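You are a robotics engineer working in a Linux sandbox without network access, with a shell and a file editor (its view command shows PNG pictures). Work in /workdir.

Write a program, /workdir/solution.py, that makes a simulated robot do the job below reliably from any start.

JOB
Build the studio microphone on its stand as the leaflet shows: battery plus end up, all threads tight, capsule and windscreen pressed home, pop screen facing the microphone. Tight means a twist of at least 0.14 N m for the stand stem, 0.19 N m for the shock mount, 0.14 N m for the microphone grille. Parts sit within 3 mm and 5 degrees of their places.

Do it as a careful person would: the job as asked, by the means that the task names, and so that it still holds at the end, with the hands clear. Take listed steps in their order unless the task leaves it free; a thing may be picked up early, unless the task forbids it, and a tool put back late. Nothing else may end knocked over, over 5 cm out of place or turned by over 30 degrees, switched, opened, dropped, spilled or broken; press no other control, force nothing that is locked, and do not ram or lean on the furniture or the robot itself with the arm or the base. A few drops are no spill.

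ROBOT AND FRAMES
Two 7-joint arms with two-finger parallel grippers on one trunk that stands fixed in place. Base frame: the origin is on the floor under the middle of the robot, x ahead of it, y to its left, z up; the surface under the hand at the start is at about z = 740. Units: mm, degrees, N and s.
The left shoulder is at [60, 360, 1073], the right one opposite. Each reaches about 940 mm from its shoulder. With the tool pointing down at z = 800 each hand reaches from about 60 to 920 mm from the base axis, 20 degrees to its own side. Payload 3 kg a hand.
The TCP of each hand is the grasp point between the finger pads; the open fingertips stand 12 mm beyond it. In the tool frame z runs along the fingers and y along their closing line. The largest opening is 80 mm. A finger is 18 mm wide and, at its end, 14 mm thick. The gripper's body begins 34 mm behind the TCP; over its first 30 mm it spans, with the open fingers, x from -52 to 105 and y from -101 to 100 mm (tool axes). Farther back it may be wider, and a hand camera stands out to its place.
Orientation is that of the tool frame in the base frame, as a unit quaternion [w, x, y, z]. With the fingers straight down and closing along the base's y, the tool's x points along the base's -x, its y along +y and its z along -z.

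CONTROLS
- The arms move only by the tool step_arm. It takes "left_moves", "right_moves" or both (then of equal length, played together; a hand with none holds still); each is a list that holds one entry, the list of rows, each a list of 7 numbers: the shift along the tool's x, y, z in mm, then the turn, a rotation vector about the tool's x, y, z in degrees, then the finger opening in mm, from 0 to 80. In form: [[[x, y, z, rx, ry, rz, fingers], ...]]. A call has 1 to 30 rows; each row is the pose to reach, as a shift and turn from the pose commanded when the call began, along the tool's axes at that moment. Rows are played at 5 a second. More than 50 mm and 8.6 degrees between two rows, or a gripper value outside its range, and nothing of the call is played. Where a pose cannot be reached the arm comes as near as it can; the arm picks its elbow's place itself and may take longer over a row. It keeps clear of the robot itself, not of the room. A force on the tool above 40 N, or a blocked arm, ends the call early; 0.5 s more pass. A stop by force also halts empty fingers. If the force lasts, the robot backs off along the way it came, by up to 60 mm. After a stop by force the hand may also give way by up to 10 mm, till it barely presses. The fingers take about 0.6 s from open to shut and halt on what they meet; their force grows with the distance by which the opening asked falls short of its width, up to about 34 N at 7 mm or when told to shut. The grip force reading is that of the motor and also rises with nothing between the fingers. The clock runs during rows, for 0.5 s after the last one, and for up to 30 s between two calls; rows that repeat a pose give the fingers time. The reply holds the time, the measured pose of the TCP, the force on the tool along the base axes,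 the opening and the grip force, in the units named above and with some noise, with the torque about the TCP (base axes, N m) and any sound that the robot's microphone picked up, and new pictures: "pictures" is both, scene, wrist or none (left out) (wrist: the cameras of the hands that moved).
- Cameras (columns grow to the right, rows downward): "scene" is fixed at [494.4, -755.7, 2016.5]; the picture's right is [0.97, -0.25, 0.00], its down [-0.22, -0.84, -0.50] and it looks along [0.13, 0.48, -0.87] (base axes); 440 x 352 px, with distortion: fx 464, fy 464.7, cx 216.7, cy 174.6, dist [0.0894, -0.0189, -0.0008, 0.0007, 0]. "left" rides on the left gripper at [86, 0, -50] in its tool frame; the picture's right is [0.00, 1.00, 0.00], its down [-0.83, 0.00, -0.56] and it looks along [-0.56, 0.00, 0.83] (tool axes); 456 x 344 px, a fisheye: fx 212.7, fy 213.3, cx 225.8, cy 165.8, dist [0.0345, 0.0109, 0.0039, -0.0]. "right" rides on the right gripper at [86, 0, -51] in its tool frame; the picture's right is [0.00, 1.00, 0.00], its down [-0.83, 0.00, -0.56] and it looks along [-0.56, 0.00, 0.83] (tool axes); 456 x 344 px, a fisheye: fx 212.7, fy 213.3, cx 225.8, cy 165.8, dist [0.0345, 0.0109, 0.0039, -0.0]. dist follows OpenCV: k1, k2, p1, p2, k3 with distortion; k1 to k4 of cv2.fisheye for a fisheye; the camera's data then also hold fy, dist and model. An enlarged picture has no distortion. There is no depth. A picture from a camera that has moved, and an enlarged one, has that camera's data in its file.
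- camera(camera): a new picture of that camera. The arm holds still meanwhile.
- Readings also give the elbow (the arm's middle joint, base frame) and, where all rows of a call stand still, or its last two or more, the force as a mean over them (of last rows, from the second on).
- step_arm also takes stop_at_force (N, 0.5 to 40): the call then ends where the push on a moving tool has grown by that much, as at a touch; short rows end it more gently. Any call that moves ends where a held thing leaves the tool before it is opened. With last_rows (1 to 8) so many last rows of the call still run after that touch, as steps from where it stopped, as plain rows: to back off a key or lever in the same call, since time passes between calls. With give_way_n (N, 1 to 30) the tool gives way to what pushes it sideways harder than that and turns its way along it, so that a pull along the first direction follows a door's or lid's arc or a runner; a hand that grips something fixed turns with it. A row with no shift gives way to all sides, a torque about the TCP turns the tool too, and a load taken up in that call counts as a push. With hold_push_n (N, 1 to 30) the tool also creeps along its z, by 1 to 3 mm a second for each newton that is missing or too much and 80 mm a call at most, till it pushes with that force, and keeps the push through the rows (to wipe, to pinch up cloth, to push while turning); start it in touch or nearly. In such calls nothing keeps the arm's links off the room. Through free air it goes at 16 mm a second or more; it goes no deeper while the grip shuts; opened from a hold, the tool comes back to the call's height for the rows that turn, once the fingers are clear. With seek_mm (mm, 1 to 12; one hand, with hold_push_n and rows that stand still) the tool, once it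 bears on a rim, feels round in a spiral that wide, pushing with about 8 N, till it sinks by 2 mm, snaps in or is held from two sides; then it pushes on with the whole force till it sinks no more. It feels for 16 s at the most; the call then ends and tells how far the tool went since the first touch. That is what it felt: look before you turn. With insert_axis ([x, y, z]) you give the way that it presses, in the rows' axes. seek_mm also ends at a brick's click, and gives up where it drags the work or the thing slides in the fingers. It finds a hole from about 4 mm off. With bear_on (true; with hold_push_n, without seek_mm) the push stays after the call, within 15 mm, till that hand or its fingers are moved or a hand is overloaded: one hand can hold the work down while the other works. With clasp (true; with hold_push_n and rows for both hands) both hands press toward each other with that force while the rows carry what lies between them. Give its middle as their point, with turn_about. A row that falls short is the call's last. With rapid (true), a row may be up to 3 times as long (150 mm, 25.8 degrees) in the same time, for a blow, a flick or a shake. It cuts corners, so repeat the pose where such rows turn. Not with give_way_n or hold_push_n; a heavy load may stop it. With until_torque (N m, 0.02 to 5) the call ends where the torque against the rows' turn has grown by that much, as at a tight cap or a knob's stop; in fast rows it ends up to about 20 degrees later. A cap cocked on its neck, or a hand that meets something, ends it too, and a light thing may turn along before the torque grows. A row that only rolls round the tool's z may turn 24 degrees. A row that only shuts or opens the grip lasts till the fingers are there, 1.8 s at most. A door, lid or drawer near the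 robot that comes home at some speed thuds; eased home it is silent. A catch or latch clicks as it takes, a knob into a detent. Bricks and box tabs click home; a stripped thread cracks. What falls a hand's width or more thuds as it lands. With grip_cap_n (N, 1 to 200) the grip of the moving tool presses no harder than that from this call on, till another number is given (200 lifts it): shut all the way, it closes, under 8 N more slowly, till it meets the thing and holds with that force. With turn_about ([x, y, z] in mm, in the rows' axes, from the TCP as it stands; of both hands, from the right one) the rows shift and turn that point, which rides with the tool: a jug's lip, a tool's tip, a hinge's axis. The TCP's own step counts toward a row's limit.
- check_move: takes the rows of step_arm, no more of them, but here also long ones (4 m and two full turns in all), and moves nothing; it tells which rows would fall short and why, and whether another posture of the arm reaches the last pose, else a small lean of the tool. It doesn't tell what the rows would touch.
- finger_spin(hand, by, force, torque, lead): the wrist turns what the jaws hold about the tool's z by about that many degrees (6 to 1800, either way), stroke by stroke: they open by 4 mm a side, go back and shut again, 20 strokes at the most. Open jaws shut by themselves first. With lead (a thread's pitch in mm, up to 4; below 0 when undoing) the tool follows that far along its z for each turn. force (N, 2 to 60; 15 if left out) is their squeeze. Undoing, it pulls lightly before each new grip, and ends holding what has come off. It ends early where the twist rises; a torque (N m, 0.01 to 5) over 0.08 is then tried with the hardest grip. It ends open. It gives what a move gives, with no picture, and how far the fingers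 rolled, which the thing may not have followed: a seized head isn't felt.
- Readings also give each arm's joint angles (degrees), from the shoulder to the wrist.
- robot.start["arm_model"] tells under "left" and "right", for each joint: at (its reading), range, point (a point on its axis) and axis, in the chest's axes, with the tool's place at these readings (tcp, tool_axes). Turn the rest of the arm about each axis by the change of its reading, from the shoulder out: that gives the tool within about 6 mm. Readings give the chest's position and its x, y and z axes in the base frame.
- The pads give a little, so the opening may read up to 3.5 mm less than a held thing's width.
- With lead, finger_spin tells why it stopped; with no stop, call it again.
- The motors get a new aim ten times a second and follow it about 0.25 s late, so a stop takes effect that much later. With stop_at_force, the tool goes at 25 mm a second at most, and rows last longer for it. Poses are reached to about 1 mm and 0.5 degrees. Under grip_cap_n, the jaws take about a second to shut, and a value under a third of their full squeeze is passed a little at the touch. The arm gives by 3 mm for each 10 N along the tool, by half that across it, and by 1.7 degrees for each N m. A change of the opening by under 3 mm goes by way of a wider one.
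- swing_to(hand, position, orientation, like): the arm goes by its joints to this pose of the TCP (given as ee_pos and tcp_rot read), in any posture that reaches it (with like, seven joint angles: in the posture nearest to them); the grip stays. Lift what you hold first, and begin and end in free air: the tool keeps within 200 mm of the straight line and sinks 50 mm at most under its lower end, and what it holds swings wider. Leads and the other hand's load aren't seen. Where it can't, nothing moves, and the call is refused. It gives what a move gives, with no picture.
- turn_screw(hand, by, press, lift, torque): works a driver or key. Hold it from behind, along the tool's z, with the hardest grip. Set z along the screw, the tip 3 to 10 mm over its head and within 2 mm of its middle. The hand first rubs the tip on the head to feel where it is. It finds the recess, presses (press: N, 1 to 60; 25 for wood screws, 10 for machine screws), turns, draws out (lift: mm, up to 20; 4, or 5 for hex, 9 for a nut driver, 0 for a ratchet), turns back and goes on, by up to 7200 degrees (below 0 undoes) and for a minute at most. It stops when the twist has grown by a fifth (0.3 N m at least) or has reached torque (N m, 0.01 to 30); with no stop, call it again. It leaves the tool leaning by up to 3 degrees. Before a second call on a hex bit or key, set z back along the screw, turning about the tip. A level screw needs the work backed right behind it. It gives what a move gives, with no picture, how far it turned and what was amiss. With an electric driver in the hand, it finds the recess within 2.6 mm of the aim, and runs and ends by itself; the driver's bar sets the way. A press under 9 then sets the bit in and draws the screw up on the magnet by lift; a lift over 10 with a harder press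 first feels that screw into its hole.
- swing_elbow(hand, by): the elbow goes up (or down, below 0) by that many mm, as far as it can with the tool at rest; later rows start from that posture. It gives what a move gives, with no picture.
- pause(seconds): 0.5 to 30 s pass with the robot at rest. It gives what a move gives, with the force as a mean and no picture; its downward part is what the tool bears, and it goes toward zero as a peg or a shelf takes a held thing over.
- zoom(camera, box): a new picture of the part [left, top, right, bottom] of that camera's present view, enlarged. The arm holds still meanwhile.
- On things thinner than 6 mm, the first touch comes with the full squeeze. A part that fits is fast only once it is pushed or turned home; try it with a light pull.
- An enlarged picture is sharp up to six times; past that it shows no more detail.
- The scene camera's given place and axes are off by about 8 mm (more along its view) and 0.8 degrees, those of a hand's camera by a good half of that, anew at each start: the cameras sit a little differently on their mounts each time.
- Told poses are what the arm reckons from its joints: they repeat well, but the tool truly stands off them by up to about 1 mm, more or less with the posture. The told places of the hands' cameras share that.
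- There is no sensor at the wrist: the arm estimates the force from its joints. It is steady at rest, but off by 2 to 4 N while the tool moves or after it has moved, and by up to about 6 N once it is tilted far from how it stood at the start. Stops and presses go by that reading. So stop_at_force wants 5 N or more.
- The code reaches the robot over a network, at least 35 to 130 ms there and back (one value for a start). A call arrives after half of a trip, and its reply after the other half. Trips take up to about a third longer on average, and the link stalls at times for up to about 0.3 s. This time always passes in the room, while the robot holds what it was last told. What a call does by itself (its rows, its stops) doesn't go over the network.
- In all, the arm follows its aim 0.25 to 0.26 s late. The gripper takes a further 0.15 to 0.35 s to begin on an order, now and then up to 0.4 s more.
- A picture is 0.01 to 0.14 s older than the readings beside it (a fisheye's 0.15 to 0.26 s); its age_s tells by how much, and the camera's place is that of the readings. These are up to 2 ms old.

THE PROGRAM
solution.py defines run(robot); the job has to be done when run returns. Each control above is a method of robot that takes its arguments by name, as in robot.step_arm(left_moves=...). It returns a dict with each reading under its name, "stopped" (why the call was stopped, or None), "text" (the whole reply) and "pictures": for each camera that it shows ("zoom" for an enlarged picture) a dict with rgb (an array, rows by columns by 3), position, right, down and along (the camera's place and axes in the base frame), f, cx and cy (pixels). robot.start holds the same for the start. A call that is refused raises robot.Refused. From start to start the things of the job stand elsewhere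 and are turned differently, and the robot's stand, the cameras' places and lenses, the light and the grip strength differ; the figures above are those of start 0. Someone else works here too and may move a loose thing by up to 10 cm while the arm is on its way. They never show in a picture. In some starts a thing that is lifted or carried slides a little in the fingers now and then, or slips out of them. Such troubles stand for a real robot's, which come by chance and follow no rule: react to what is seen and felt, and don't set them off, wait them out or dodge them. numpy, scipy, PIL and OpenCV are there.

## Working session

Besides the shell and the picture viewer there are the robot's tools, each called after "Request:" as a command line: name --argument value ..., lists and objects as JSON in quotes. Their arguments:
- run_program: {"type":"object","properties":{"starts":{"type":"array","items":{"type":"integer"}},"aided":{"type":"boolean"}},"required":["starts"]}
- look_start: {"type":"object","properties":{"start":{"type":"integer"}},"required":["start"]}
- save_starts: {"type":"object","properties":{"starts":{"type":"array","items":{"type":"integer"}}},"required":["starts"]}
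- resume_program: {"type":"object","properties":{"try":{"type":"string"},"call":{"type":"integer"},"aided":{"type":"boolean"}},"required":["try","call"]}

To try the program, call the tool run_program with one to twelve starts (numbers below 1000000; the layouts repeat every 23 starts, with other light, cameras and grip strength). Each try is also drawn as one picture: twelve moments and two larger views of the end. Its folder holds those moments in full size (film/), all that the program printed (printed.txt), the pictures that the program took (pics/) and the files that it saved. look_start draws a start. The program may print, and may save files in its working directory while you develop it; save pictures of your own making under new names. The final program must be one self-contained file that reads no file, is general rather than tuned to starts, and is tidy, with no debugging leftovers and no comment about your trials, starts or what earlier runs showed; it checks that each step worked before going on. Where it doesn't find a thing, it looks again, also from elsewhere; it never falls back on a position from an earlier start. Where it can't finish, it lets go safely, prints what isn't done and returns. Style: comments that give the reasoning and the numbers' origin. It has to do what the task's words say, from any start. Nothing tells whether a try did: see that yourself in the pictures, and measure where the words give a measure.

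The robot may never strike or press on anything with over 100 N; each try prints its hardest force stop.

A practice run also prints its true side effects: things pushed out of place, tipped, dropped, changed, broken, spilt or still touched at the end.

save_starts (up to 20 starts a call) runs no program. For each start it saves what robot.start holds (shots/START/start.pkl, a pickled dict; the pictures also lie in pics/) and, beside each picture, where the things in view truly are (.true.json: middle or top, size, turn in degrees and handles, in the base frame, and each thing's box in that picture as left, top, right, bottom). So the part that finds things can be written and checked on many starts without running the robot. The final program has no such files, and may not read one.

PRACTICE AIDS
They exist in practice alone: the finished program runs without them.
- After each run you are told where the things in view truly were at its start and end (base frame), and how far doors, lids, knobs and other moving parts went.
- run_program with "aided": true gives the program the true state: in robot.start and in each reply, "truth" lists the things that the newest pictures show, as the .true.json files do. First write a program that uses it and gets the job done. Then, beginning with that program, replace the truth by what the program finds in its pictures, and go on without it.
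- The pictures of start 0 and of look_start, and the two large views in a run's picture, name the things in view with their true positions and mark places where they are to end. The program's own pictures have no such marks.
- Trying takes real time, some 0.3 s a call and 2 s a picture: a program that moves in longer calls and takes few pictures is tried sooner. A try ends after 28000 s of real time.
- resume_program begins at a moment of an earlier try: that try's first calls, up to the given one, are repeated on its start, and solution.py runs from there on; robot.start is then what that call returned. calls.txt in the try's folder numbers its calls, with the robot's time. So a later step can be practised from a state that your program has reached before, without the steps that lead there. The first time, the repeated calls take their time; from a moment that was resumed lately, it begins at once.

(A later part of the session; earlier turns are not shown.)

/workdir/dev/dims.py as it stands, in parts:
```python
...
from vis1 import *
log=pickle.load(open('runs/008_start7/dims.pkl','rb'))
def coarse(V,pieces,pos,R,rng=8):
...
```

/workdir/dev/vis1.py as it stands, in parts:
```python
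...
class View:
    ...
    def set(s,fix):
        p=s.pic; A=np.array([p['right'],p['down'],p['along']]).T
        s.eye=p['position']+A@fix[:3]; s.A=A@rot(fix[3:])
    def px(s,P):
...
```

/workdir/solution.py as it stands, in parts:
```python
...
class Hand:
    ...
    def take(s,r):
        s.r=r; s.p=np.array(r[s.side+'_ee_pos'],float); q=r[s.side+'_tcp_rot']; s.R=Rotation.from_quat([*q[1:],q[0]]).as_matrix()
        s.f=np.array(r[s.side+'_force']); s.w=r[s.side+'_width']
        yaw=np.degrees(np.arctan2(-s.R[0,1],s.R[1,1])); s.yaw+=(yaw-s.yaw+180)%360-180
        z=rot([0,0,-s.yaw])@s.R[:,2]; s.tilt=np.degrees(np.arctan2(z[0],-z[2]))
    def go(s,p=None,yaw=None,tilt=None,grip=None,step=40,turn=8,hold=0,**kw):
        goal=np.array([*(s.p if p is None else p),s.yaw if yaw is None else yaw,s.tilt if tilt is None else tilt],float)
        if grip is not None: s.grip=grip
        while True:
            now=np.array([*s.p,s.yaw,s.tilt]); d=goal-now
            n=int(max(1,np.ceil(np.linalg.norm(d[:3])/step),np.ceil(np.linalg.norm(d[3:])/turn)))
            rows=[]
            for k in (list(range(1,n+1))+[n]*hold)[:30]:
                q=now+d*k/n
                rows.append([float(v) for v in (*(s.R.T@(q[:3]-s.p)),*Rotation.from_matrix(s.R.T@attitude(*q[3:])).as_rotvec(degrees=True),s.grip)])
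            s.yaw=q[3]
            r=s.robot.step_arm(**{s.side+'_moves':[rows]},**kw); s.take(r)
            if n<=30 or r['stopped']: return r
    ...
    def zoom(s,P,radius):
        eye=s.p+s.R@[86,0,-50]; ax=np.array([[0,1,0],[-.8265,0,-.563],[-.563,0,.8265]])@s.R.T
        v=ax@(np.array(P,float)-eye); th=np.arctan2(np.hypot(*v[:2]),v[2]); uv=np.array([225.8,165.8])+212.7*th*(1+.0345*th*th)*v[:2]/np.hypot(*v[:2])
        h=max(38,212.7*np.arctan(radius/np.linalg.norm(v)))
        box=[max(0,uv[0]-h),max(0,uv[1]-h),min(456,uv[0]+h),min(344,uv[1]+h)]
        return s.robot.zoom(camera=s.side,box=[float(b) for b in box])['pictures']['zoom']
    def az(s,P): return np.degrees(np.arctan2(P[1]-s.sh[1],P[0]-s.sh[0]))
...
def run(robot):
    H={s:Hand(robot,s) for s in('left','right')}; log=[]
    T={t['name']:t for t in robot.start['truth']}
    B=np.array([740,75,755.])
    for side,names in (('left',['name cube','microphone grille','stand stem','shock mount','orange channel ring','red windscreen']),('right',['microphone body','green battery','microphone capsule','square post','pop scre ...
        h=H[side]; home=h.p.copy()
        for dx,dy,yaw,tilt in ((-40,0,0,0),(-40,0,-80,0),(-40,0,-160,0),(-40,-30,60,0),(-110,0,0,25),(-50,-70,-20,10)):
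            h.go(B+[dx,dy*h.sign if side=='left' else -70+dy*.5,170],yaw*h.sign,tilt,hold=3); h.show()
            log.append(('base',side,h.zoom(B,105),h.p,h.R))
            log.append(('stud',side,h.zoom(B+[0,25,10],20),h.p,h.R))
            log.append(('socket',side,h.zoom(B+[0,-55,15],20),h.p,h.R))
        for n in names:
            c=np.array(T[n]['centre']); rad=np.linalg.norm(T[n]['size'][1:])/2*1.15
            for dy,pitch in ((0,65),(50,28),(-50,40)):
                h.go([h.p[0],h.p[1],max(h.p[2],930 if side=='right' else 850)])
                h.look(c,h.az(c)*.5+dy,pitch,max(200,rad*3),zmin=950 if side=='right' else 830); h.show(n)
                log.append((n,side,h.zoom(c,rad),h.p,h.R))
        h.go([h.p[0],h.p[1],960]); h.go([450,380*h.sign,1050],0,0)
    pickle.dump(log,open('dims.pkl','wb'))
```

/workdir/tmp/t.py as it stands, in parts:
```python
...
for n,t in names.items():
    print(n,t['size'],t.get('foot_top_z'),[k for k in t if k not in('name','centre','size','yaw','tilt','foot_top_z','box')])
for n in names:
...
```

```bash
cd /workdir
mkdir -p src; cat > b.sh <<'E'
#!/bin/bash
cd /workdir; cat src/*.py > main.py
if [ -n "$1" ]; then cat main.py dev/common.py dev/$1.py > solution.py; else cp main.py solution.py; fi
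python3 -c "import ast;ast.parse(open('solution.py').read())"
E
chmod +x b.sh
cat > src/a_core.py <<'E'
"""Builds the studio microphone on its stand, in the leaflet's order.

Every part is known by its shape. It is found, and later measured, by laying the edges
of that shape over enlarged pictures from the hands' cameras. Units: mm, degrees, N, s.
"""
import itertools

import cv2
import numpy as np
from scipy.spatial.transform import Rotation

TABLE = 740.0                       # height of the table top, from the task
UP = np.array([0.0, 0.0, 1.0])


class Trouble(Exception):
    """A step that did not work, and that trying again has not mended."""


def rot(vector):
    """Rotation matrix of a rotation vector in degrees."""
    return Rotation.from_rotvec(np.asarray(vector, float), degrees=True).as_matrix()


def rotvec(matrix):
    return Rotation.from_matrix(matrix).as_rotvec(degrees=True)


def unit(v):
    return v / np.maximum(np.linalg.norm(v, axis=-1, keepdims=True), 1e-9)


def bearing(v):
    return np.degrees(np.arctan2(v[1], v[0]))


def wrap(angle, period=360.0):
    return (angle + period / 2) % period - period / 2


def level(yaw):
    """The level unit vector with this bearing."""
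    return rot(yaw * UP)[:, 0]


# ---------------------------------------------------------------- shapes

class Lathe:
    """A turned shape, given by its outline as (radius, height) corners.

    Each corner is a circle that shows as an edge, except those listed in `smooth`.
    """
    rim_only = False

    def __init__(self, outline, at=(0, 0, 0), axes=np.eye(3), smooth=()):
        self.outline = np.array(outline, float)
        self.at, self.axes, self.smooth = np.array(at, float), axes, smooth

    def edges(self, eye):
        """Points and tangents of the circles, and of the flanks as seen from the eye."""
        eye = (eye - self.at) @ self.axes
        facing = np.arctan2(eye[1], eye[0])
        points, tangents = [], []
        for i, (r, z) in enumerate(self.outline):
            if r > 0 and i not in self.smooth:
                a = facing + np.linspace(0, 2 * np.pi, int(16 + 2.5 * r), endpoint=False)
                points.append(np.c_[r * np.cos(a), r * np.sin(a), z + 0 * a])
                tangents.append(np.c_[-np.sin(a), np.cos(a), 0 * a])
        for (r0, z0), (r1, z1) in zip(self.outline[:-1], self.outline[1:]):
            if z1 - z0 < 1.5:
                continue
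            # The line of sight grazes a cone where cos(angle) = radius at eye level / range.
            graze = (r0 + (r1 - r0) / (z1 - z0) * (eye[2] - z0)) / (np.hypot(*eye[:2]) + 1e-6)
            if abs(graze) < 1:
                n = int((z1 - z0) / 1.5)
                for a in facing + np.arccos(graze) * np.array([-1, 1]):
                    out = np.array([np.cos(a), np.sin(a), 0])
                    foot, run = out * r0 + z0 * UP, out * (r1 - r0) + (z1 - z0) * UP
                    points.append(foot + run * (np.arange(n)[:, None] + 0.5) / n)
                    tangents.append(np.tile(unit(run), (n, 1)))
        return np.vstack(points) @ self.axes.T + self.at, np.vstack(tangents) @ self.axes.T

    def distance(self, points):
        """Distance to the surface, below zero inside."""
        q = (points - self.at) @ self.axes
        r, z = np.hypot(q[..., 0], q[..., 1]), q[..., 2]
        nearest, inside = np.full(r.shape, 1e3), np.zeros(r.shape, bool)
        for (r0, z0), (r1, z1) in zip(self.outline, np.roll(self.outline, -1, 0)):
            dr, dz = r1 - r0, z1 - z0
            if r0 == r1 == 0 or dr == dz == 0:
                continue
            t = np.clip(((r - r0) * dr + (z - z0) * dz) / (dr * dr + dz * dz), 0, 1)
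            nearest = np.minimum(nearest, np.hypot(r - r0 - t * dr, z - z0 - t * dz))
            if dz:
                inside ^= ((z0 > z) != (z1 > z)) & (r < r0 + (z - z0) * dr / dz)
        return np.where(inside, -nearest, nearest)

    def skin(self):
        """Points about 4 mm apart all over the surface."""
        rings = []
        for p, q in zip(self.outline, np.roll(self.outline, -1, 0)):
            for r, z in np.linspace(p, q, int(np.linalg.norm(q - p) / 4) + 1, endpoint=False):
                a = np.linspace(0, 2 * np.pi, int(1.6 * r) + 1, endpoint=False)
                rings.append(np.c_[r * np.cos(a), r * np.sin(a), z + 0 * a])
        return np.vstack(rings) @ self.axes.T + self.at


class Block:
    """A box between two corners. With `corner`, its upright edges are rounded that much,
    and only its rim against the table is looked for."""

    def __init__(self, low, high, corner=0.0):
        low, high = np.minimum(low, high), np.maximum(low, high)
        self.at, self.half = (low + high) / 2, (high - low) / 2
        self.corner, self.rim_only = corner, corner > 0

    def edges(self, eye):
        points, tangents = [], []
        for i in range(2 if self.corner else 3):
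            j, k = (i + 1) % 3, (i + 2) % 3
            n = int(min(1.4 * self.half[i], 40))
            for u, v in itertools.product({-self.half[j], self.half[j]},
                                          {-self.half[k], self.half[k]}):
                line = np.zeros((n, 3))
                line[:, i] = np.linspace(-0.9, 0.9, n) * (self.half[i] - self.corner)
                line[:, j], line[:, k] = u, v
                points.append(line)
                tangents.append(np.tile(np.eye(3)[i], (n, 1)))
        return np.vstack(points) + self.at, np.vstack(tangents)

    def distance(self, points):
        q = np.abs(points - self.at) - self.half
        x, y, z = q[..., 0] + self.corner, q[..., 1] + self.corner, q[..., 2]
        flat = (np.hypot(np.maximum(x, 0), np.maximum(y, 0))
                + np.minimum(np.maximum(x, y), 0) - self.corner)
        return np.where((flat > 0) & (z > 0), np.hypot(flat, z), np.maximum(flat, z))

    def skin(self):
        lines = [np.linspace(-h, h, int(h / 3) + 2) for h in self.half]
        grid = np.stack(np.meshgrid(*lines), -1).reshape(-1, 3) + self.at
        return grid[np.abs(self.distance(grid)) < 2]


def square(half, z0, z1, x=0.0, y=0.0):
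    return Block((x - half, y - half, z0), (x + half, y + half, z1))


class Thing:
    """Shapes that move as one. `pos` is the middle of its foot, `axes` its orientation."""
    SIGHT_STEPS = np.array([0.6, 1, 1.6, 2.5, 4, 6, 9, 12, 16, 20, 25, 30, 36, 43, 50, 60, 75])

    def __init__(self, name, shapes):
        self.name, self.shapes = name, shapes
        self.pos, self.axes = None, np.eye(3)
        self.own_skin = np.vstack([shape.skin() for shape in shapes])
        self.height = self.own_skin[:, 2].max()
        self.radius = np.hypot(*self.own_skin[:, :2].T).max()

    def put(self, pos, axes=None):
        self.pos = np.array(pos, float)
        self.axes = self.axes if axes is None else axes

    def point(self, height):
        return self.pos + height * self.axes[:, 2]

    @property
    def yaw(self):
        return bearing(self.axes[:, 0])

    @property
    def lean(self):
        return np.degrees(np.arccos(np.clip(self.axes[2, 2], -1, 1)))

    def skin(self):
        return self.own_skin @ self.axes.T + self.pos

    def distance(self, points):
        local = (points - self.pos) @ self.axes
        return np.min([shape.distance(local) for shape in self.shapes], axis=0)

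    def hides(self, points, eye):
        """Which of the points this thing hides from the eye, or comes within 0.7 mm of hiding."""
        way, middle = unit(eye - points), self.point(self.height / 2)
        reach = np.linalg.norm(self.own_skin - self.height / 2 * UP, axis=1).max()
        along = ((middle - points) * way).sum(1)
        near = np.linalg.norm(points + along[:, None] * way - middle, axis=1) < reach + 1
        steps = along[near, None] + np.arange(-reach, reach, 3.0)
        steps = np.clip(steps, 2.5, np.linalg.norm(eye - points[near], axis=1)[:, None] - 40)
        hidden = np.zeros(len(points), bool)
        samples = points[near, None] + way[near, None] * steps[..., None]
        hidden[near] = (self.distance(samples) < 0.7).any(1)
        return hidden

    def edges(self, eye):
        """The edges that face the eye: points and tangents in the thing's own frame."""
        eye = (eye - self.pos) @ self.axes
        found = []
        for shape in self.shapes:
            points, tangents = shape.edges(eye)
            sight = unit(eye - points)[:, None] * self.SIGHT_STEPS[:, None]
            clear = np.ones(len(points), bool)
            for other in self.shapes:
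                clear &= (other.distance(points[:, None] + sight) > -0.03).all(1)
            if shape.rim_only:
                clear &= (shape.distance(points[:, None] - sight) > -0.03).all(1)
            found.append(np.c_[points, tangents][clear])
        found = np.vstack(found)
        return found[:, :3], found[:, 3:]


# The kit. All sizes were measured by fitting these shapes to close pictures from several sides.
STUD = np.array([0.0, 25.0, 0.0])       # where the stud and the post's socket stand on the base
SOCKET = np.array([0.0, -50.0, 0.0])
SHAPES = {
    "base": [
        Block((-59.7, -84.6, 0), (59.7, 84.6, 14.8), corner=32),
        Lathe([(0, 16), (16, 16), (14, 20), (4.9, 20), (4.9, 30), (4, 31.8), (0, 31.8)],
              at=STUD, smooth=(4,)),
        square(8.4, 16, 40, y=SOCKET[1]), square(6.5, 40, 40, y=SOCKET[1])],
    "parts stand": [Block((-79.5, -67, 0.5), (79.5, 67, 8.3), corner=1)],
    "stem": [Lathe([(0, 0), (11, 0), (11, 14), (11, 38.6), (9.8, 39.7), (4.9, 39.7),
                    (4.9, 48.5), (4, 49), (4, 50.6), (0, 50.6)], smooth=(3, 6, 7))],
    "shock mount": [
        Lathe([(0, 0), (12, 0), (12, 12), (19, 12), (19, 49.8), (16.7, 49.8), (15.4, 48.4),
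               (15.4, 20), (0, 20)], smooth=(2, 3, 7)),
        Lathe([(24.9, 16), (28.9, 16), (28.9, 20.4), (24.9, 20.4)]),
        Lathe([(24.9, 42), (28.9, 42), (28.9, 46.5), (24.9, 46.5)])],
    "body": [Lathe([(0, 0), (14.9, 0.5), (14.9, 96.9), (11.9, 96.9), (11.9, 114), (11.2, 115),
                    (8.5, 115), (7.5, 113.8), (7.5, 55), (0, 55)], smooth=(8,))],
    "name cube": [square(25, 0, 30), Lathe([(15.6, 30)])],
    "battery": [Lathe([(0, 0), (7.1, 0.5), (7.1, 36.2), (7.1, 48.9), (2.4, 48.9), (2.4, 50.3),
                       (0, 50.3)], smooth=(4,))],
    "ring": [Lathe([(12.4, 0), (16.95, 0.4), (16.95, 8.5), (16.4, 9), (13.4, 9), (12.4, 8)],
                   smooth=(2,))],
    "capsule": [Lathe([(0, 0), (7.1, 0), (7.1, 8), (11.6, 8), (11.6, 28), (10, 32), (0, 32)],
                      smooth=(2, 4))],
    "grille": [Lathe([(0, 0), (16.6, 0), (16.6, 10), (21.05, 14.5), (21.05, 42), (17.9, 48.3),
                      (10, 49.6), (0, 50)], smooth=(2, 6))],
    "windscreen": [Lathe([(0, 0), (28.4, 0.5), (28.4, 37.3), (26.6, 45), (20, 50.5), (10, 53.5),
                          (0, 54)], smooth=(3, 4, 5))],
    "post": [square(4.95, 0, 139.5)],
    "pop screen": [
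        square(8.35, 0, 26.5),
        Lathe([(0, -1), (34.8, -1), (34.8, -3.8), (39.7, -3.8), (39.7, 3.8), (34.8, 3.8),
               (34.8, 1), (0, 1)], at=(0, 0, 65.5), axes=rot([0, 90, 0]), smooth=(1, 6))],
}


def gripper_shapes(opening):
    """The hand in its tool frame: sizes from the task, and from pictures of it."""
    shapes = [Block((-22, -104, -110), (22, 104, -34)),     # body
              Block((-46, -46, -300), (46, 46, -95)),       # wrist
              Block((-33, -90, -150), (33, 90, -75)),       # flange and handle
              Block((-53, -18, -80), (-22, 18, -43)),       # block at the back
              Block((68, -15, -80), (106, 15, -36)),        # camera
              Block((22, -8, -98), (75, 8, -60))]           # its stalk
    for side in (-1, 1):
        inner = side * opening / 2
        shapes += [Block((-9, inner, -7), (9, inner + side * 14.5, 12)),
                   Block((-10.5, inner + side * 8, -34), (10.5, inner + side * 26, -7))]
    return shapes


E
cat > src/b_vision.py <<'E'
# ---------------------------------------------------------------- measuring in pictures

class View:
    """An enlarged picture of a hand's camera, with that camera's corrected place."""

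    def __init__(self, picture, hand):
        self.hand, self.rgb = hand, picture["rgb"]
        self.f, self.centre = picture["f"], np.array([picture["cx"], picture["cy"]])
        self.told_eye = np.array(picture["position"], float)
        self.told_axes = np.array([picture[k] for k in ("right", "down", "along")]).T
        self.shift = np.zeros(3)        # by how much this arm's reckoning is off here
        self.image = cv2.GaussianBlur(self.rgb.astype(np.float32), (0, 0), 0.8)
        self.grippers, self.fields = [], {}

    @property
    def eye(self):
        return self.told_eye + self.told_axes @ self.hand.mount[:3] + self.shift

    @property
    def axes(self):
        return self.told_axes @ rot(self.hand.mount[3:])

    def pixels(self, points):
        q = (points - self.eye) @ self.axes
        return q[..., :2] / np.maximum(q[..., 2:], 1.0) * self.f + self.centre

    def inside(self, pixels):
        return ((pixels > 4) & (pixels < np.array(self.rgb.shape[1::-1]) - 5)).all(-1)

    def scale(self, point):
        """Pixels per mm at this point."""
        return self.f / max((point - self.eye) @ self.axes[:, 2], 1.0)

    def edge_strength(self, pixels, across, blur):
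        """How well the picture has edges at these pixels that lie square to `across`: -1 to 1.

        Gradients count by their doubled angle, so it doesn't matter which side is darker,
        and they saturate at a few grey levels, so a faint outline counts like a strong one.
        """
        blur = max(0.5, round(2 * blur) / 2)
        if blur not in self.fields:
            gx, gy = (cv2.Sobel(self.image, -1, *d) / 8 for d in ((1, 0), (0, 1)))
            power = (gx * gx + gy * gy).sum(2)
            field = np.dstack([(gx * gx - gy * gy).sum(2), 2 * (gx * gy).sum(2)])
            field /= (power + 6 + 3 * np.median(power))[..., None]
            self.fields[blur] = cv2.GaussianBlur(field, (0, 0), blur)
        field = sample(self.fields[blur], pixels)
        nx, ny = across[..., 0], across[..., 1]
        return field[..., 0] * (nx * nx - ny * ny) + field[..., 1] * 2 * nx * ny

    def normals(self, points, tangents):
        pixels = self.pixels(points)
        along = unit(self.pixels(points + 0.1 * tangents) - pixels)
        return pixels, along[..., ::-1] * [-1, 1]

    def nearest_edges(self, pixels, across, reach):
        """For each pixel: how far along `across` the best edge lies, and its worth, 0 to 1."""
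        steps = np.arange(-reach - 1, reach + 1.1, 0.5)
        line = pixels[:, None] + across[:, None] * steps[:, None]
        aside = 1.5 * across[:, None, ::-1] * [-1, 1]
        profile = sum(sample(self.image, line + k * aside, cv2.INTER_CUBIC) for k in (-1, 0, 1)) / 3
        slope, steps = np.linalg.norm(profile[:, 2:] - profile[:, :-2], axis=2), steps[2:-2]
        left, middle, right = slope[:, :-2], slope[:, 1:-1], slope[:, 2:]
        merit = middle * np.exp(-(steps / reach) ** 2) * ((middle > left) & (middle >= right))
        best = np.arange(len(pixels)), merit.argmax(1)
        left, middle, right = left[best], middle[best], right[best]
        offset = steps[best[1]] + 0.25 * (left - right) / np.minimum(left + right - 2 * middle, -1e-6)
        return offset, np.where(merit[best] > 0, middle ** 2 / (middle ** 2 + 40), 0)

    def visible_edges(self, thing, others):
        """The thing's edges (own frame) that are in the picture and behind nothing else."""
        points, tangents = thing.edges(self.eye)
        world = points @ thing.axes.T + thing.pos
        keep = self.inside(self.pixels(world))
        for other in [*others, *self.grippers]:
            if other is not thing and other.pos is not None and keep.any():
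                keep[keep] = ~other.hides(world[keep], self.eye)
        return points[keep], tangents[keep]


def sample(image, pixels, how=cv2.INTER_LINEAR):
    """The image's values at an array of pixels; zero outside."""
    flat = pixels.reshape(-1, 2).astype(np.float32)
    rows = np.resize(flat, (len(flat) // 1024 + 1, 1024, 2))
    values = cv2.remap(image, rows, None, how).reshape(rows.size // 2, -1)
    return values[:len(flat)].reshape(*pixels.shape[:-1], -1)


class Slack:
    """How far a thing may be from where it is thought to be: standard deviations of a shift
    along, and a turn about, three axes through a pivot."""

    def __init__(self, thing, shift, turn=(0, 0, 0), axes=np.eye(3), pivot=None):
        self.thing, self.axes = thing, axes
        self.sigma = np.maximum(np.array([*shift, *turn], float), 1e-3)
        self.pivot = thing.pos.copy() if pivot is None else pivot
        self.pos0, self.axes0 = thing.pos.copy(), thing.axes.copy()
        self.change = np.zeros(6)

    def poses(self, changes):
        turns = rot(changes[..., 3:] @ self.axes.T)
        return (self.pivot + changes[..., :3] @ self.axes.T + turns @ (self.pos0 - self.pivot),
                turns @ self.axes0)

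    def apply(self, change):
        self.change = change
        self.thing.put(*self.poses(change))


def sweep(views, slack, others):
    """Tries a grid of poses over 2.5 deviations, then finer ones round the best, and moves the
    thing to where most of its edges lie on edges of the pictures."""
    thing = slack.thing
    edges = [view.visible_edges(thing, others) for view in views]
    # A turn counts by how far it moves the thing's farthest point.
    local = (thing.skin() - slack.pivot) @ slack.axes
    lever = [np.radians(np.hypot(local[:, i - 1], local[:, i - 2]).max()) for i in range(3)]
    mm_per_unit = np.array([1, 1, 1, *lever])
    span, step = 2.5 * slack.sigma * mm_per_unit, 0.4
    while np.prod(2 * (span // step) + 1) > 6000:
        step *= 1.15
    while True:
        lines = [np.arange(-(s // step), s // step + 1) * step for s in span]
        changes = slack.change + np.stack(np.meshgrid(*lines), -1).reshape(-1, 6) / mm_per_unit
        pos, axes = slack.poses(changes)
        score, count = np.zeros(len(changes)), 1
        for view, (points, tangents) in zip(views, edges):
            if len(points):
                pick = slice(None, None, len(points) // 150 + 1)
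                pixels, across = view.normals(points[pick] @ axes.swapaxes(1, 2) + pos[:, None],
                                              tangents[pick] @ axes.swapaxes(1, 2))
                blur = 0.5 * step * view.scale(thing.pos)
                score += view.edge_strength(pixels, across, blur).sum(1)
                count += pixels.shape[1]
        score *= np.exp(-0.02 * ((changes / slack.sigma) ** 2).sum(1))
        slack.apply(changes[score.argmax()])
        if step < 0.6:
            return
        span, step = np.minimum(span, 1.3 * step), step / 2.5


def settle(views, slacks, others, view_slack=None, calibrate=None, reaches=(1.2, 0.7, 0.4, 0.3)):
    """Least-squares fit of things' edges to the pictures' edges, searched ever more narrowly
    (`reaches`, in mm). `view_slack` lets each view shift, since the arms' reckoning is off by
    up to 1 mm; `calibrate` is a hand whose camera's mounting is fitted as well.

    Returns, for each thing, the share of its visible edges that the pictures bear out.
    """
    view_slack = view_slack or [0.0] * len(views)
    sigma = np.concatenate([s.sigma for s in slacks] + [[max(v, 1e-3)] * 3 for v in view_slack]
                           + [[4, 4, 4, 0.5, 0.5, 0.5]])
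    first_view = 6 * len(slacks)
    for reach in reaches:
        rows, misses, worths, owners = [], [], [], []
        for (i, slack), (j, view) in itertools.product(enumerate(slacks), enumerate(views)):
            thing = slack.thing
            points, tangents = view.visible_edges(thing, others)
            if not len(points):
                continue
            points = points @ thing.axes.T + thing.pos
            pixels, across = view.normals(points, tangents @ thing.axes.T)
            scale = view.scale(points.mean(0))
            miss, worth = view.nearest_edges(pixels, across, max(2.0, round(reach * scale)))
            # How each miss changes as its point moves, and so with each unknown.
            g = np.stack([((view.pixels(points + 0.01 * e) - pixels) * across).sum(1) / 0.01
                          for e in np.eye(3)], 1)
            row = np.zeros((len(points), len(sigma)))
            pivot = slack.pivot + slack.axes @ slack.change[:3]
            row[:, 6 * i:6 * i + 6] = np.c_[g @ slack.axes,
                                            np.radians(np.cross(points - pivot, g)) @ slack.axes]
            row[:, first_view + 3 * j:first_view + 3 * j + 3] = -g
            if view.hand is calibrate:
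                row[:, -6:] = -np.c_[g @ view.axes,
                                     np.radians(np.cross(points - view.eye, g)) @ view.axes]
            # Misses are counted in units of their expected size: half a pixel of blur, and
            # 0.1 mm for the facets that the round parts really have.
            noise = np.hypot(0.5, 0.1 * scale)
            rows.append(row / noise)
            misses.append(miss / noise)
            worths.append(worth)
            owners.append(np.full(len(points), i))
        if not rows:
            return [0.0] * len(slacks)
        rows, misses, worths, owners = map(np.concatenate, (rows, misses, worths, owners))
        state = np.concatenate([s.change for s in slacks] + [v.shift for v in views]
                               + [calibrate.mount if calibrate else np.zeros(6)])
        step = np.zeros(len(sigma))
        for width in np.geomspace(max(1.5, 5 * reach), 1.5, 5):
            # Neighbouring points err alike, so eight of them count as one.
            weight = worths / (1 + ((misses - rows @ step) / width) ** 2) ** 2 / 8
            step = np.linalg.solve(rows.T @ (rows * weight[:, None]) + np.diag(sigma ** -2.0),
                                   rows.T @ (weight * misses) - state / sigma ** 2)
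        state += step
        for i, slack in enumerate(slacks):
            slack.apply(state[6 * i:6 * i + 6])
        for j, view in enumerate(views):
            view.shift = state[first_view + 3 * j:first_view + 3 * j + 3]
        if calibrate:
            calibrate.mount = state[-6:]
    borne_out = np.minimum(1, 2 * worths) * (np.abs(misses - rows @ step) < 2)
    return [borne_out[owners == i].sum() / max(30, (owners == i).sum()) for i in range(len(slacks))]


E
cat > src/c_hand.py <<'E'
# ---------------------------------------------------------------- the hands

CAMERA_AT = np.array([86.0, 0.0, -50.0])        # in the tool frame, from the task
CAMERA_PITCH = 56.0                             # it looks this far below level with the tool upright


def attitude(yaw, tilt):
    """Tool axes with the closing line level: the camera looks along the bearing `yaw`, and the
    fingers lean that way by `tilt` from straight down (below 0 they lean back at the camera)."""
    return rot(yaw * UP) @ rot([0, -tilt, 0]) @ np.diag([-1.0, 1.0, -1.0])


class Hand:
    """One arm. A pose is five numbers: the TCP's x, y, z, then yaw and tilt."""

    def __init__(self, robot, side):
        self.robot, self.side = robot, side
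        self.outward = 1 if side == "left" else -1
        self.shoulder = np.array([60.0, 360.0 * self.outward, 1073.0])
        self.mount = np.zeros(6)        # correction of the camera's told place and axes
        self.yaw, self.held, self.other = 0.0, None, None
        self.read(robot.start)
        self.grip = self.width
        start = robot.start["pictures"][side]
        self.lens = start["f"], np.array([start["cx"], start["cy"]]), start["dist"][0]
        self.picture_size = np.array(start["rgb"].shape[1::-1])
        self.camera_axes = self.axes.T @ np.array([start[k] for k in ("right", "down", "along")]).T

    def read(self, reply):
        self.reply = reply
        self.pos = np.array(reply[self.side + "_ee_pos"], float)
        self.axes = Rotation.from_quat(np.roll(reply[self.side + "_tcp_rot"], -1)).as_matrix()
        self.force = np.array(reply[self.side + "_force"], float)
        self.width = reply[self.side + "_width"]
        # The yaw is counted on through whole turns, because the wrist's range is.
        self.yaw += wrap(bearing(self.axes[:, 1]) - 90 - self.yaw)
        self.tilt = np.degrees(np.arctan2(self.axes[:, 2] @ level(self.yaw), -self.axes[2, 2]))
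        if self.held:
            self.held.put(self.pos + self.axes @ self.held_at, self.axes @ self.held_axes)

    @property
    def pose(self):
        return np.array([*self.pos, self.yaw, self.tilt])

    def hold(self, thing):
        """From now on the thing rides with the tool, as it stands now."""
        self.held = thing
        self.held_at = (thing.pos - self.pos) @ self.axes
        self.held_axes = self.axes.T @ thing.axes

    def call(self, control, **arguments):
        reply = getattr(self.robot, control)(**arguments)
        for hand in (self, self.other):
            hand.read(reply)
        return reply

    def row(self, pose):
        return [float(v) for v in (*(pose[:3] - self.pos) @ self.axes,
                                   *rotvec(self.axes.T @ attitude(*pose[3:])), self.grip)]

    def play(self, poses, **options):
        """Sends the poses as rows; they count from the pose as read, so errors don't add up."""
        for first in range(0, len(poses), 30):
            rows = [self.row(pose) for pose in poses[first:first + 30]]
            self.yaw = (self.yaw + poses[first:first + 30][-1][3]) / 2
            reply = self.call("step_arm", **{self.side + "_moves": [rows]}, **options)
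            if reply["stopped"]:
                break
        return reply

    def move(self, *poses, step=35.0, rest=0, **options):
        """Goes in straight lines through the poses, `step` mm a row, and rests some rows."""
        path = [self.pose]
        for pose in poses:
            way = pose - path[-1]
            rows = max(np.linalg.norm(way[:3]) / step, np.linalg.norm(way[3:]) / 7.5)
            path += list(np.linspace(path[-1], pose, int(rows) + 2)[1:])
        return self.play(path[1:] + path[-1:] * rest, **options)

    def fingers(self, opening, **options):
        self.grip = float(np.clip(opening, 0, 80))
        return self.call("step_arm", **{self.side + "_moves": [[[0.0] * 6 + [self.grip]]]}, **options)

    def gripper(self):
        thing = Thing("gripper", gripper_shapes(self.width))
        thing.put(self.pos, self.axes)
        return thing

    def zoom(self, point, radius):
        """An enlarged picture of what lies within `radius` of the point."""
        f, centre, k1 = self.lens
        q = ((point - self.pos) @ self.axes - CAMERA_AT) @ self.camera_axes
        angle = np.arctan2(np.hypot(*q[:2]), q[2])
        middle = centre + f * angle * (1 + k1 * angle ** 2) * unit(q[:2])
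        # Six times is all the detail that there is; past 130 pixels the corners stretch badly.
        half = np.clip(f * np.arctan(radius / np.linalg.norm(q)), self.picture_size[0] / 12, 130)
        middle = np.clip(middle, half, self.picture_size - half)
        box = [float(v) for v in (*(middle - half), *(middle + half))]
        view = View(self.robot.zoom(camera=self.side, box=box)["pictures"]["zoom"], self)
        view.grippers = [self.gripper(), self.other.gripper()]
        return view


E
cat > dev/common.py <<'E'

# ---- dev helpers
import pickle
TRUE={'stand stem':'stem','shock mount':'shock mount','microphone body':'body','name cube':'name cube','green battery':'battery','orange channel ring':'ring','microphone capsule':'capsule','microphone grille':'grille','red windscreen':'windscreen','square post':'post','pop screen':'pop screen','microphone stand base':'base','microphone parts stand':'parts stand'}
def show(h,tag=''):
    r=h.reply
    extra=[l for l in r['text'].split('\n') if not l.startswith(('clock','left_','right_','chest')) and 'joints allow' not in l]
    print(tag,h.side[0],'t',r['clock'],'p',r[h.side+'_ee_pos'],'yt %.1f %.1f'%(h.yaw,h.tilt),'F',r[h.side+'_force'],'Tz',r[h.side+'_torque'][2],'w',h.width,'gf',r[h.side+'_grasp_force'],'J',[round(j) for j in r[h.side+'_joint angles']],r['stopped'] or '',*extra)
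def truth(reply,name):
    for t in reply.get('truth') or []:
        if TRUE.get(t['name'])==name: return t
def tshow(h,name):
    r=h.robot.camera(camera=h.side); t=truth(r,name)
    print('  true',name,t and {k:v for k,v in t.items() if k not in('name','size','box')})
_n=[0]
def draw(views,things,others,tag=''):
    ims=[]
    for v in views:
        im=np.ascontiguousarray((255*(v.rgb[...,::-1]/255.)**.7).astype(np.uint8))
        for t,col in zip(things,[(0,255,0),(0,0,255),(255,128,0),(0,255,255),(255,0,255)]*4):
            p,_=v.visible_edges(t,others)
            for u in v.pixels(p@t.axes.T+t.pos): cv2.circle(im,tuple(int(x) for x in np.round(u*8)),6,col,-1,cv2.LINE_AA,3)
        ims.append(np.ascontiguousarray(im[::-1,::-1]))
    im=np.hstack(ims); cv2.putText(im,tag,(3,30),0,.5,(0,255,255))
    _n[0]+=1; cv2.imwrite('fit_%03d.jpg'%_n[0],im)
    return im
E
./b.sh; cat > tmp/c1.py <<'E'
import sys,time; sys.path.insert(0,'.')
exec(open('main.py').read()+open('dev/common.py').read())
log=pickle.load(open('runs/008_start7/dims.pkl','rb'))
class H: pass
for side in('left','right'):
  for kinds,idx in ((('base','stud','socket'),range(6)),(('base',),range(6)),(('base',),(0,1,2,4)),(('base',),(0,2,4,5)),(('stud','socket'),(0,1,2,4))):
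    h=H(); h.mount=np.zeros(6); t0=time.time()
    views=[View([p for n,s,p,_,_ in log if n==k and s==side][i],h) for k in kinds for i in idx]
    b=Thing('base',SHAPES['base']); pos=[]
    for v in views:
        b.put([741,77,740],np.eye(3)); s=Slack(b,(5,5,3)); sweep([v],s,[]); settle([v],[s],[]); pos.append(b.pos); 
    b.put([*np.mean(pos,0)[:2],740])
    for v,p in zip(views,pos): v.shift=b.pos-p
    sup=settle(views,[Slack(b,(3,3,0),(0,0,1))],[],[.3]*len(views),h,reaches=(1.2,1.2,.7,.4,.3))
    print(side,kinds,list(idx),h.mount.round(2),b.pos.round(2),round(b.yaw,2),np.round(sup,2),round(time.time()-t0,1))
E
python3 tmp/c1.py
```

```text
left ('base', 'stud', 'socket') [0, 1, 2, 3, 4, 5] [-6.15 -1.7  -4.03  0.27 -0.08  0.44] [740.21  74.01 740.  ] -0.06 [0.89] 2.7
left ('base',) [0, 1, 2, 3, 4, 5] [-6.13 -1.85 -4.07  0.21 -0.05  0.39] [740.27  74.09 740.  ] -0.02 [0.88] 0.9
left ('base',) [0, 1, 2, 4] [-6.27 -1.91 -3.96  0.21 -0.01  0.35] [740.29  74.15 740.  ] 0.05 [0.87] 0.6
left ('base',) [0, 2, 4, 5] [-6.07 -1.57 -3.95  0.28 -0.08  0.4 ] [740.32  74.07 740.  ] -0.04 [0.87] 0.7
left ('stud', 'socket') [0, 1, 2, 4] [-6.31 -1.52 -3.89  0.34 -0.05  0.41] [740.14  74.06 740.  ] -0.02 [0.86] 1.0
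right ('base', 'stud', 'socket') [0, 1, 2, 3, 4, 5] [-2.33 -0.43 -2.07  0.01  0.13 -0.37] [741.39  75.39 740.  ] 0.09 [0.88] 2.3
right ('base',) [0, 1, 2, 3, 4, 5] [-2.28 -0.51 -2.14 -0.02  0.11 -0.31] [741.47  75.37 740.  ] 0.01 [0.87] 0.8
right ('base',) [0, 1, 2, 4] [-1.98 -0.8  -2.05 -0.07  0.05 -0.29] [741.46  75.29 740.  ] -0.03 [0.87] 0.5
right ('base',) [0, 2, 4, 5] [-2.04 -0.37 -1.99  0.04  0.06 -0.23] [741.53  75.35 740.  ] -0.08 [0.86] 0.6
right ('stud', 'socket') [0, 1, 2, 4] [-2.16 -0.5  -2.07  0.01  0.1  -0.39] [741.33  75.33 740.  ] 0.12 [0.88] 1.1
```

```bash
cd /workdir; cat > dev/exp.py <<'E'
class W: pass
def setup(robot,cal=True):
    w=W(); w.robot=robot
    w.L,w.R=Hand(robot,'left'),Hand(robot,'right'); w.L.other,w.R.other=w.R,w.L
    w.T={n:Thing(n,s) for n,s in SHAPES.items()}
    return w
def from_truth(w,tr):
    for t in tr:
        n=TRUE.get(t['name'])
        if n: w.T[n].put([*t['centre'][:2],t['foot_top_z'][0]],rot((t['yaw']+(90 if n=='base' else 0))*UP))
def park(h): 
    h.move(np.array([*h.pos[:2],max(h.pos[2],1000),h.yaw,h.tilt]),np.array([450,380*h.outward,1050,0,0]))
def calibrate(w,h):
    b=w.T['base']; views=[]; pos=[]; p0=b.pos.copy()
    for dx,yaw,tilt in ((-40,0,0),(-40,-80,0),(-40,-160,0),(-110,0,25)):
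        h.move(np.array([*(p0+[dx,40*h.outward,190]),yaw*h.outward,tilt]),rest=2)
        v=h.zoom(b.point(15),100); b.put(p0); s=Slack(b,(5,5,3)); sweep([v],s,[]); settle([v],[s],[]); views.append(v); pos.append(b.pos)
    b.put([*np.mean(pos,0)[:2],740])
    for v,p in zip(views,pos): v.shift=b.pos-p
    sup=settle(views,[Slack(b,(3,3,0),(0,0,1))],[],[.3]*len(views),h,reaches=(1.2,1.2,.7,.4,.3))
    print(h.side,h.mount.round(2),b.pos.round(2),round(b.yaw,2),np.round(sup,2))
def look(h,P,yaw,pitch,dist):
    d=level(yaw)*np.cos(np.radians(pitch))-UP*np.sin(np.radians(pitch)); tilt=max(0,56-pitch-10)
    return np.array([*(P-dist*d-attitude(yaw,tilt)@CAMERA_AT),yaw,tilt])
def pick(w,h,n,height,yaw,tilt,width,cap=200,back=60):
    t=w.T[n]; O=list(w.T.values())
    g=np.array([*t.point(height),yaw,tilt]); pre=g-[*(attitude(yaw,tilt)[:,2]*back),0,0]
    h.grip=min(80,width+16)
    top=max(930,h.pos[2])
    h.move(np.array([*h.pos[:2],top,h.yaw,h.tilt]),np.array([*pre[:2],max(930,pre[2]),yaw,tilt]),pre,rest=2)
    v=h.zoom(t.point(t.height/2),np.hypot(t.radius,t.height/2)+8); s=Slack(t,(2,2,.4)); p0=t.pos.copy(); sweep([v],s,O); sup=settle([v],[s],O)
    print(n,'seen',t.pos.round(2),(t.pos-p0).round(2),np.round(sup,2)); draw([v],[t],O,n)
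    g=np.array([*t.point(height),yaw,tilt]); h.move(g,step=15,rest=1); h.move(g,rest=1); show(h,'at')
    h.fingers(0,grip_cap_n=cap); show(h,'shut'); h.hold(t)
    h.move(h.pose+[0,0,60,0,0],step=15); show(h,'lifted')
def measure(w,h,t,tg,mate,obs=True,tag=''):
    """mate: point where part's foot is to meet the target"""
    O=list(w.T.values()); mid=t.point(t.height*.3); rad=max(np.hypot(t.radius,t.height*.6)+10,35)
    vs=[h.zoom(mid,rad)]+([h.other.zoom(mid,rad)] if obs else [])
    p0,a0,q0=t.pos.copy(),t.axes.copy(),tg.pos.copy()
    for views in ([vs[:1],vs] if obs else [vs]):
        t.put(p0,a0); tg.put(q0)
        axes=rot(h.yaw*UP)
        s1=Slack(t,(1,.5,1),(.3,1,0),axes,h.pos); s2=Slack(tg,(.7,.7,.4))
        sup=settle(views,[s1,s2],O,[0,1.2][:len(views)],reaches=(2,1.2,.7,.4,.3))
        print(tag,len(views),'held',s1.change.round(2)[:5],'target',s2.change.round(2)[:3],'off',(t.pos-tg.pos-tg.axes@mate).round(2),np.round(sup,2),views[-1].shift.round(1))
    draw(vs,[t,tg],O,tag); h.hold(t)
    return tg.pos+tg.axes@mate-t.pos
def exact(h,pose):
    for i in range(3):
        h.move(pose,rest=1)
        e=h.pose-pose
        if np.abs(e[:2]).max()<.15: break
    print('  exact',i,e.round(2))
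E
cat > dev/e1.py <<'E'
def run(robot):
    w=setup(robot); from_truth(w,robot.start['truth']); L,R,T=w.L,w.R,w.T
    T['base'].put([740,75,740],np.eye(3))
    park(L); calibrate(w,R); park(R); calibrate(w,L)
    pick(w,L,'stem',30,-20,0,22)
    b=T['base']; mate=STUD+[0,0,31.8]; S=b.pos+b.axes@mate
    R.move(look(R,S+[0,0,15],65,28,300))
    L.move(np.array([*(S+[0,0,4]+L.pos-T['stem'].pos+[0,0,40]),-20,0]),np.array([*(S+[0,0,4]+L.pos-T['stem'].pos),-20,0]),rest=2); show(L,'hover')
    for i in range(2):
        d=measure(w,L,T['stem'],b,mate); exact(L,L.pose+[d[0],d[1],d[2]+3,0,0])
    z0=L.pos[2]-3
    L.move(L.pose-[0,0,16,0,0],step=1,stop_at_force=6); show(L,'down'); print('sunk',z0-L.pos[2])
    L.call('pause',seconds=.5); show(L); tshow(L,'stem')
    measure(w,L,T['stem'],b,mate)
    for i in range(3):
        L.call('finger_spin',hand='left',by=360,force=15,torque=.17,lead=1.5); show(L,'spin'); print('sunk',z0-L.pos[2]); tshow(L,'stem')
    R.zoom(S,40)
E
cat dev/exp.py >> dev/common.py; ./b.sh e1
```

```text
(no output)
```

Request:
run_program --starts '[7]' --aided true

```text
start 7: the program ran to its end; ended at 146 s after 48 calls; force stops 0; side effects: none; picture: runs/009_start7/film.png
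truly, at the start (base frame, mm): microphone body middle [711.0, -72.0, 797.0], turned -142.0 degrees; name cube middle [749.0, 411.0, 755.0], turned 29.0 degrees; green battery middle [582.0, -15.0, 765.0], turned 17.0 degrees; orange channel ring middle [565.0, 379.0, 744.0], turned 20.0 degrees; square post middle [744.0, -215.0, 819.0], turned -83.0 degrees; pop screen middle [722.0, -276.0, 824.0], turned -83.0 degrees; stand stem middle [569.0, 144.0, 765.0], turned -116.0 degrees; shock mount middle [593.0, 79.0, 765.0], turned -177.0 degrees; microphone capsule middle [875.0, -3.0, 756.0], turned 52.0 degrees; microphone grille middle [725.0, 269.0, 765.0], turned -131.0 degrees; red windscreen middle [596.0, 264.0, 767.0], turned -70.0 degrees; microphone parts stand middle [706.0, -214.0, 764.0], turned -83.0 degrees; clear tube middle [780.0, -425.0, 815.0], turned -90.0 degrees; brass collar middle [680.0, -465.0, 749.0], turned -90.0 degrees; microphone stand base middle [740.0, 75.0, 760.0], turned -90.0 degrees; striped drum middle [785.0, -515.0, 799.0], turned -90.0 degrees
truly, at the end (base frame, mm): microphone body middle [711.0, -72.0, 797.0], turned -142.0 degrees; name cube middle [749.0, 411.0, 755.0], turned 29.0 degrees; green battery middle [582.0, -15.0, 765.0], turned 17.0 degrees; orange channel ring middle [565.0, 379.0, 744.0], turned 20.0 degrees; square post middle [744.0, -215.0, 819.0], turned -83.0 degrees; stand stem middle [740.0, 100.0, 787.0], turned -118.0 degrees; shock mount middle [593.0, 79.0, 765.0], turned -177.0 degrees; microphone capsule middle [875.0, -3.0, 756.0], turned 52.0 degrees; microphone grille middle [725.0, 269.0, 765.0], turned -131.0 degrees; red windscreen middle [596.0, 264.0, 767.0], turned -70.0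 degrees; microphone stand base middle [740.0, 75.0, 760.0], turned -90.0 degrees; microphone parts stand middle [706.0, -214.0, 764.0], turned -83.0 degrees; microphone leaflet middle [1085.0, 166.0, 873.0], turned -89.0 degrees; clear tube middle [780.0, -425.0, 815.0], turned -90.0 degrees
.2] Tz -0.01 w 21.4 gf 39.6 J [21, 24, 2, 126, -2, 30, 4] 
hover l t 56.5 p [741.0, 98.2, 805.9] yt -19.9 0.0 F [-1.0, 0.3, 0.3] Tz -0.01 w 21.4 gf 39.0 J [20, 52, 2, 80, -2, 49, 2] 
 1 held [-0.23 -0.01 -0.25  0.03 -0.01] target [-0.    0.03 -0.47] off [ 0.42 -0.87  4.11] [0.84 0.61] [ 0. -0.  0.]
 2 held [-0.25 -0.01 -0.24  0.03  0.01] target [ 0.    0.04 -0.46] off [ 0.38 -0.87  4.1 ] [0.82 0.64] [-0.6 -0.6 -1.1]
  exact 2 [ 0.48 -0.07  0.7   0.    0.  ]
 1 held [-0.21  0.25 -0.14  0.01 -0.03] target [ 0.18  0.01 -0.24] off [0.21 0.23 3.81] [0.83 0.61] [-0. -0.  0.]
 2 held [-0.17  0.25 -0.16  0.01 -0.  ] target [ 0.12  0.06 -0.17] off [0.29 0.17 3.72] [0.82 0.66] [-0.5 -0.6 -1.1]
  exact 2 [-0.31 -0.73  0.32  0.    0.  ]
down l t 67.5 p [741.4, 98.6, 800.0] yt -19.9 0.0 F [-0.8, 0.9, 0.6] Tz 0.0 w 21.4 gf 39.2 J [20, 52, 2, 79, -2, 48, 2] stopped in row 9 (left hand): the force on the tool changed by as much as was asked; the commanded pose now lies on the row's line, as far along as the tool got stopped in row 9 (left hand): the force on the tool changed by as much as was asked; the commanded pose now lies on the row's line, as far along as the tool got
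sunk 2.1000000000000227
 l t 68.7 p [741.4, 98.7, 800.1] yt -19.9 0.0 F [-0.7, 0.7, 0.5] Tz -0.01 w 21.4 gf 38.8 J [20, 52, 2, 79, -2, 48, 2] 
  true stem {'centre': [741.0, 100.0, 795.0], 'yaw': -116.0, 'tilt': 0, 'foot_top_z': [770.0, 821.0]}
 1 held [ 0.32 -0.25  0.04  0.03 -0.06] target [ 0.19 -0.14 -0.17] off [ 0.64 -0.33 -1.47] [0.79 0.5 ] [-0.  0.  0.]
 2 held [ 0.36 -0.25  0.02  0.03 -0.1 ] target [ 0.07 -0.04 -0.08] off [ 0.83 -0.46 -1.58] [0.8 0.6] [-0.4 -0.8 -1.1]
spin l t 89.2 p [739.4, 99.5, 799.6] yt 159.6 0.0 F [-0.4, 1.1, 0.1] Tz 0.03 w 34.6 gf 0.2 J [-3, 58, 32, 79, -35, 53, -162]  fingers rolled: 360.0 strokes: 3
sunk 2.5
  true stem {'centre': [740.0, 100.0, 790.0], 'yaw': -116.0, 'tilt': 0, 'foot_top_z': [764.0, 815.0]}
spin l t 117.3 p [740.1, 99.2, 799.0] yt 159.3 0.1 F [-1.6, 1.3, -0.2] Tz 0.01 w 34.6 gf 0.1 J [-3, 58, 32, 78, -35, 54, -163]  fingers rolled: 360.0 strokes: 3
sunk 3.1000000000000227
  true stem {'centre': [740.0, 100.0, 788.0], 'yaw': -117.0, 'tilt': 0, 'foot_top_z': [763.0, 814.0]}
spin l t 145.7 p [740.0, 99.1, 797.8] yt 159.2 0.3 F [-1.5, 0.9, -0.4] Tz 0.02 w 34.6 gf 0.1 J [-2, 58, 32, 78, -35, 54, -163]  fingers rolled: 360.0 strokes: 3
sunk 4.300000000000068
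  true stem {'centre': [740.0, 100.0, 787.0], 'yaw': -118.0, 'tilt': 0, 'foot_top_z': [761.0, 812.0]}
```

```bash
cd /workdir
cat > dev/e2.py <<'E'
def run(robot):
    w=setup(robot); L=w.L
    P=np.array([740,100,900,-20,0.])
    L.move(P+[0,0,40,0,0]); L.move(P,rest=2)
    def raw(d,n=1,rest=1,**kw):
        rows=[[float(x) for x in (*(np.array(d)*k/n)@L.axes,0,0,0,80)] for k in list(range(1,n+1))+[n]*rest]
        L.call('step_arm',left_moves=[rows],**kw); return L.pos.copy()
    p0=L.pos.copy(); f=lambda a:'(%.1f %.1f %.1f)'%tuple(a)
    print('zero',*[f(raw([0,0,0])-p0) for i in range(5)])
    print('pause',*[(L.call('pause',seconds=1),f(L.pos-p0))[1] for i in range(3)])
    for d in ([.3,0,0],[-.3,0,0],[0,.3,0],[0,-.3,0]):
        print(d,*[f(raw(d)-p0) for i in range(6)])
    for d in ([0,0,-2],[0,0,2]):
        print(d,*[f(raw(d,2)-p0) for i in range(6)])
    print('updown',*[f(raw([0,0,s*10],5)-p0) for i in range(4) for s in (1,-1)])
    print('updown stop',*[f(raw([0,0,s*10],10,0,stop_at_force=8)-p0) for i in range(3) for s in (1,-1)])
E
./b.sh e2
```

```text
(no output)
```

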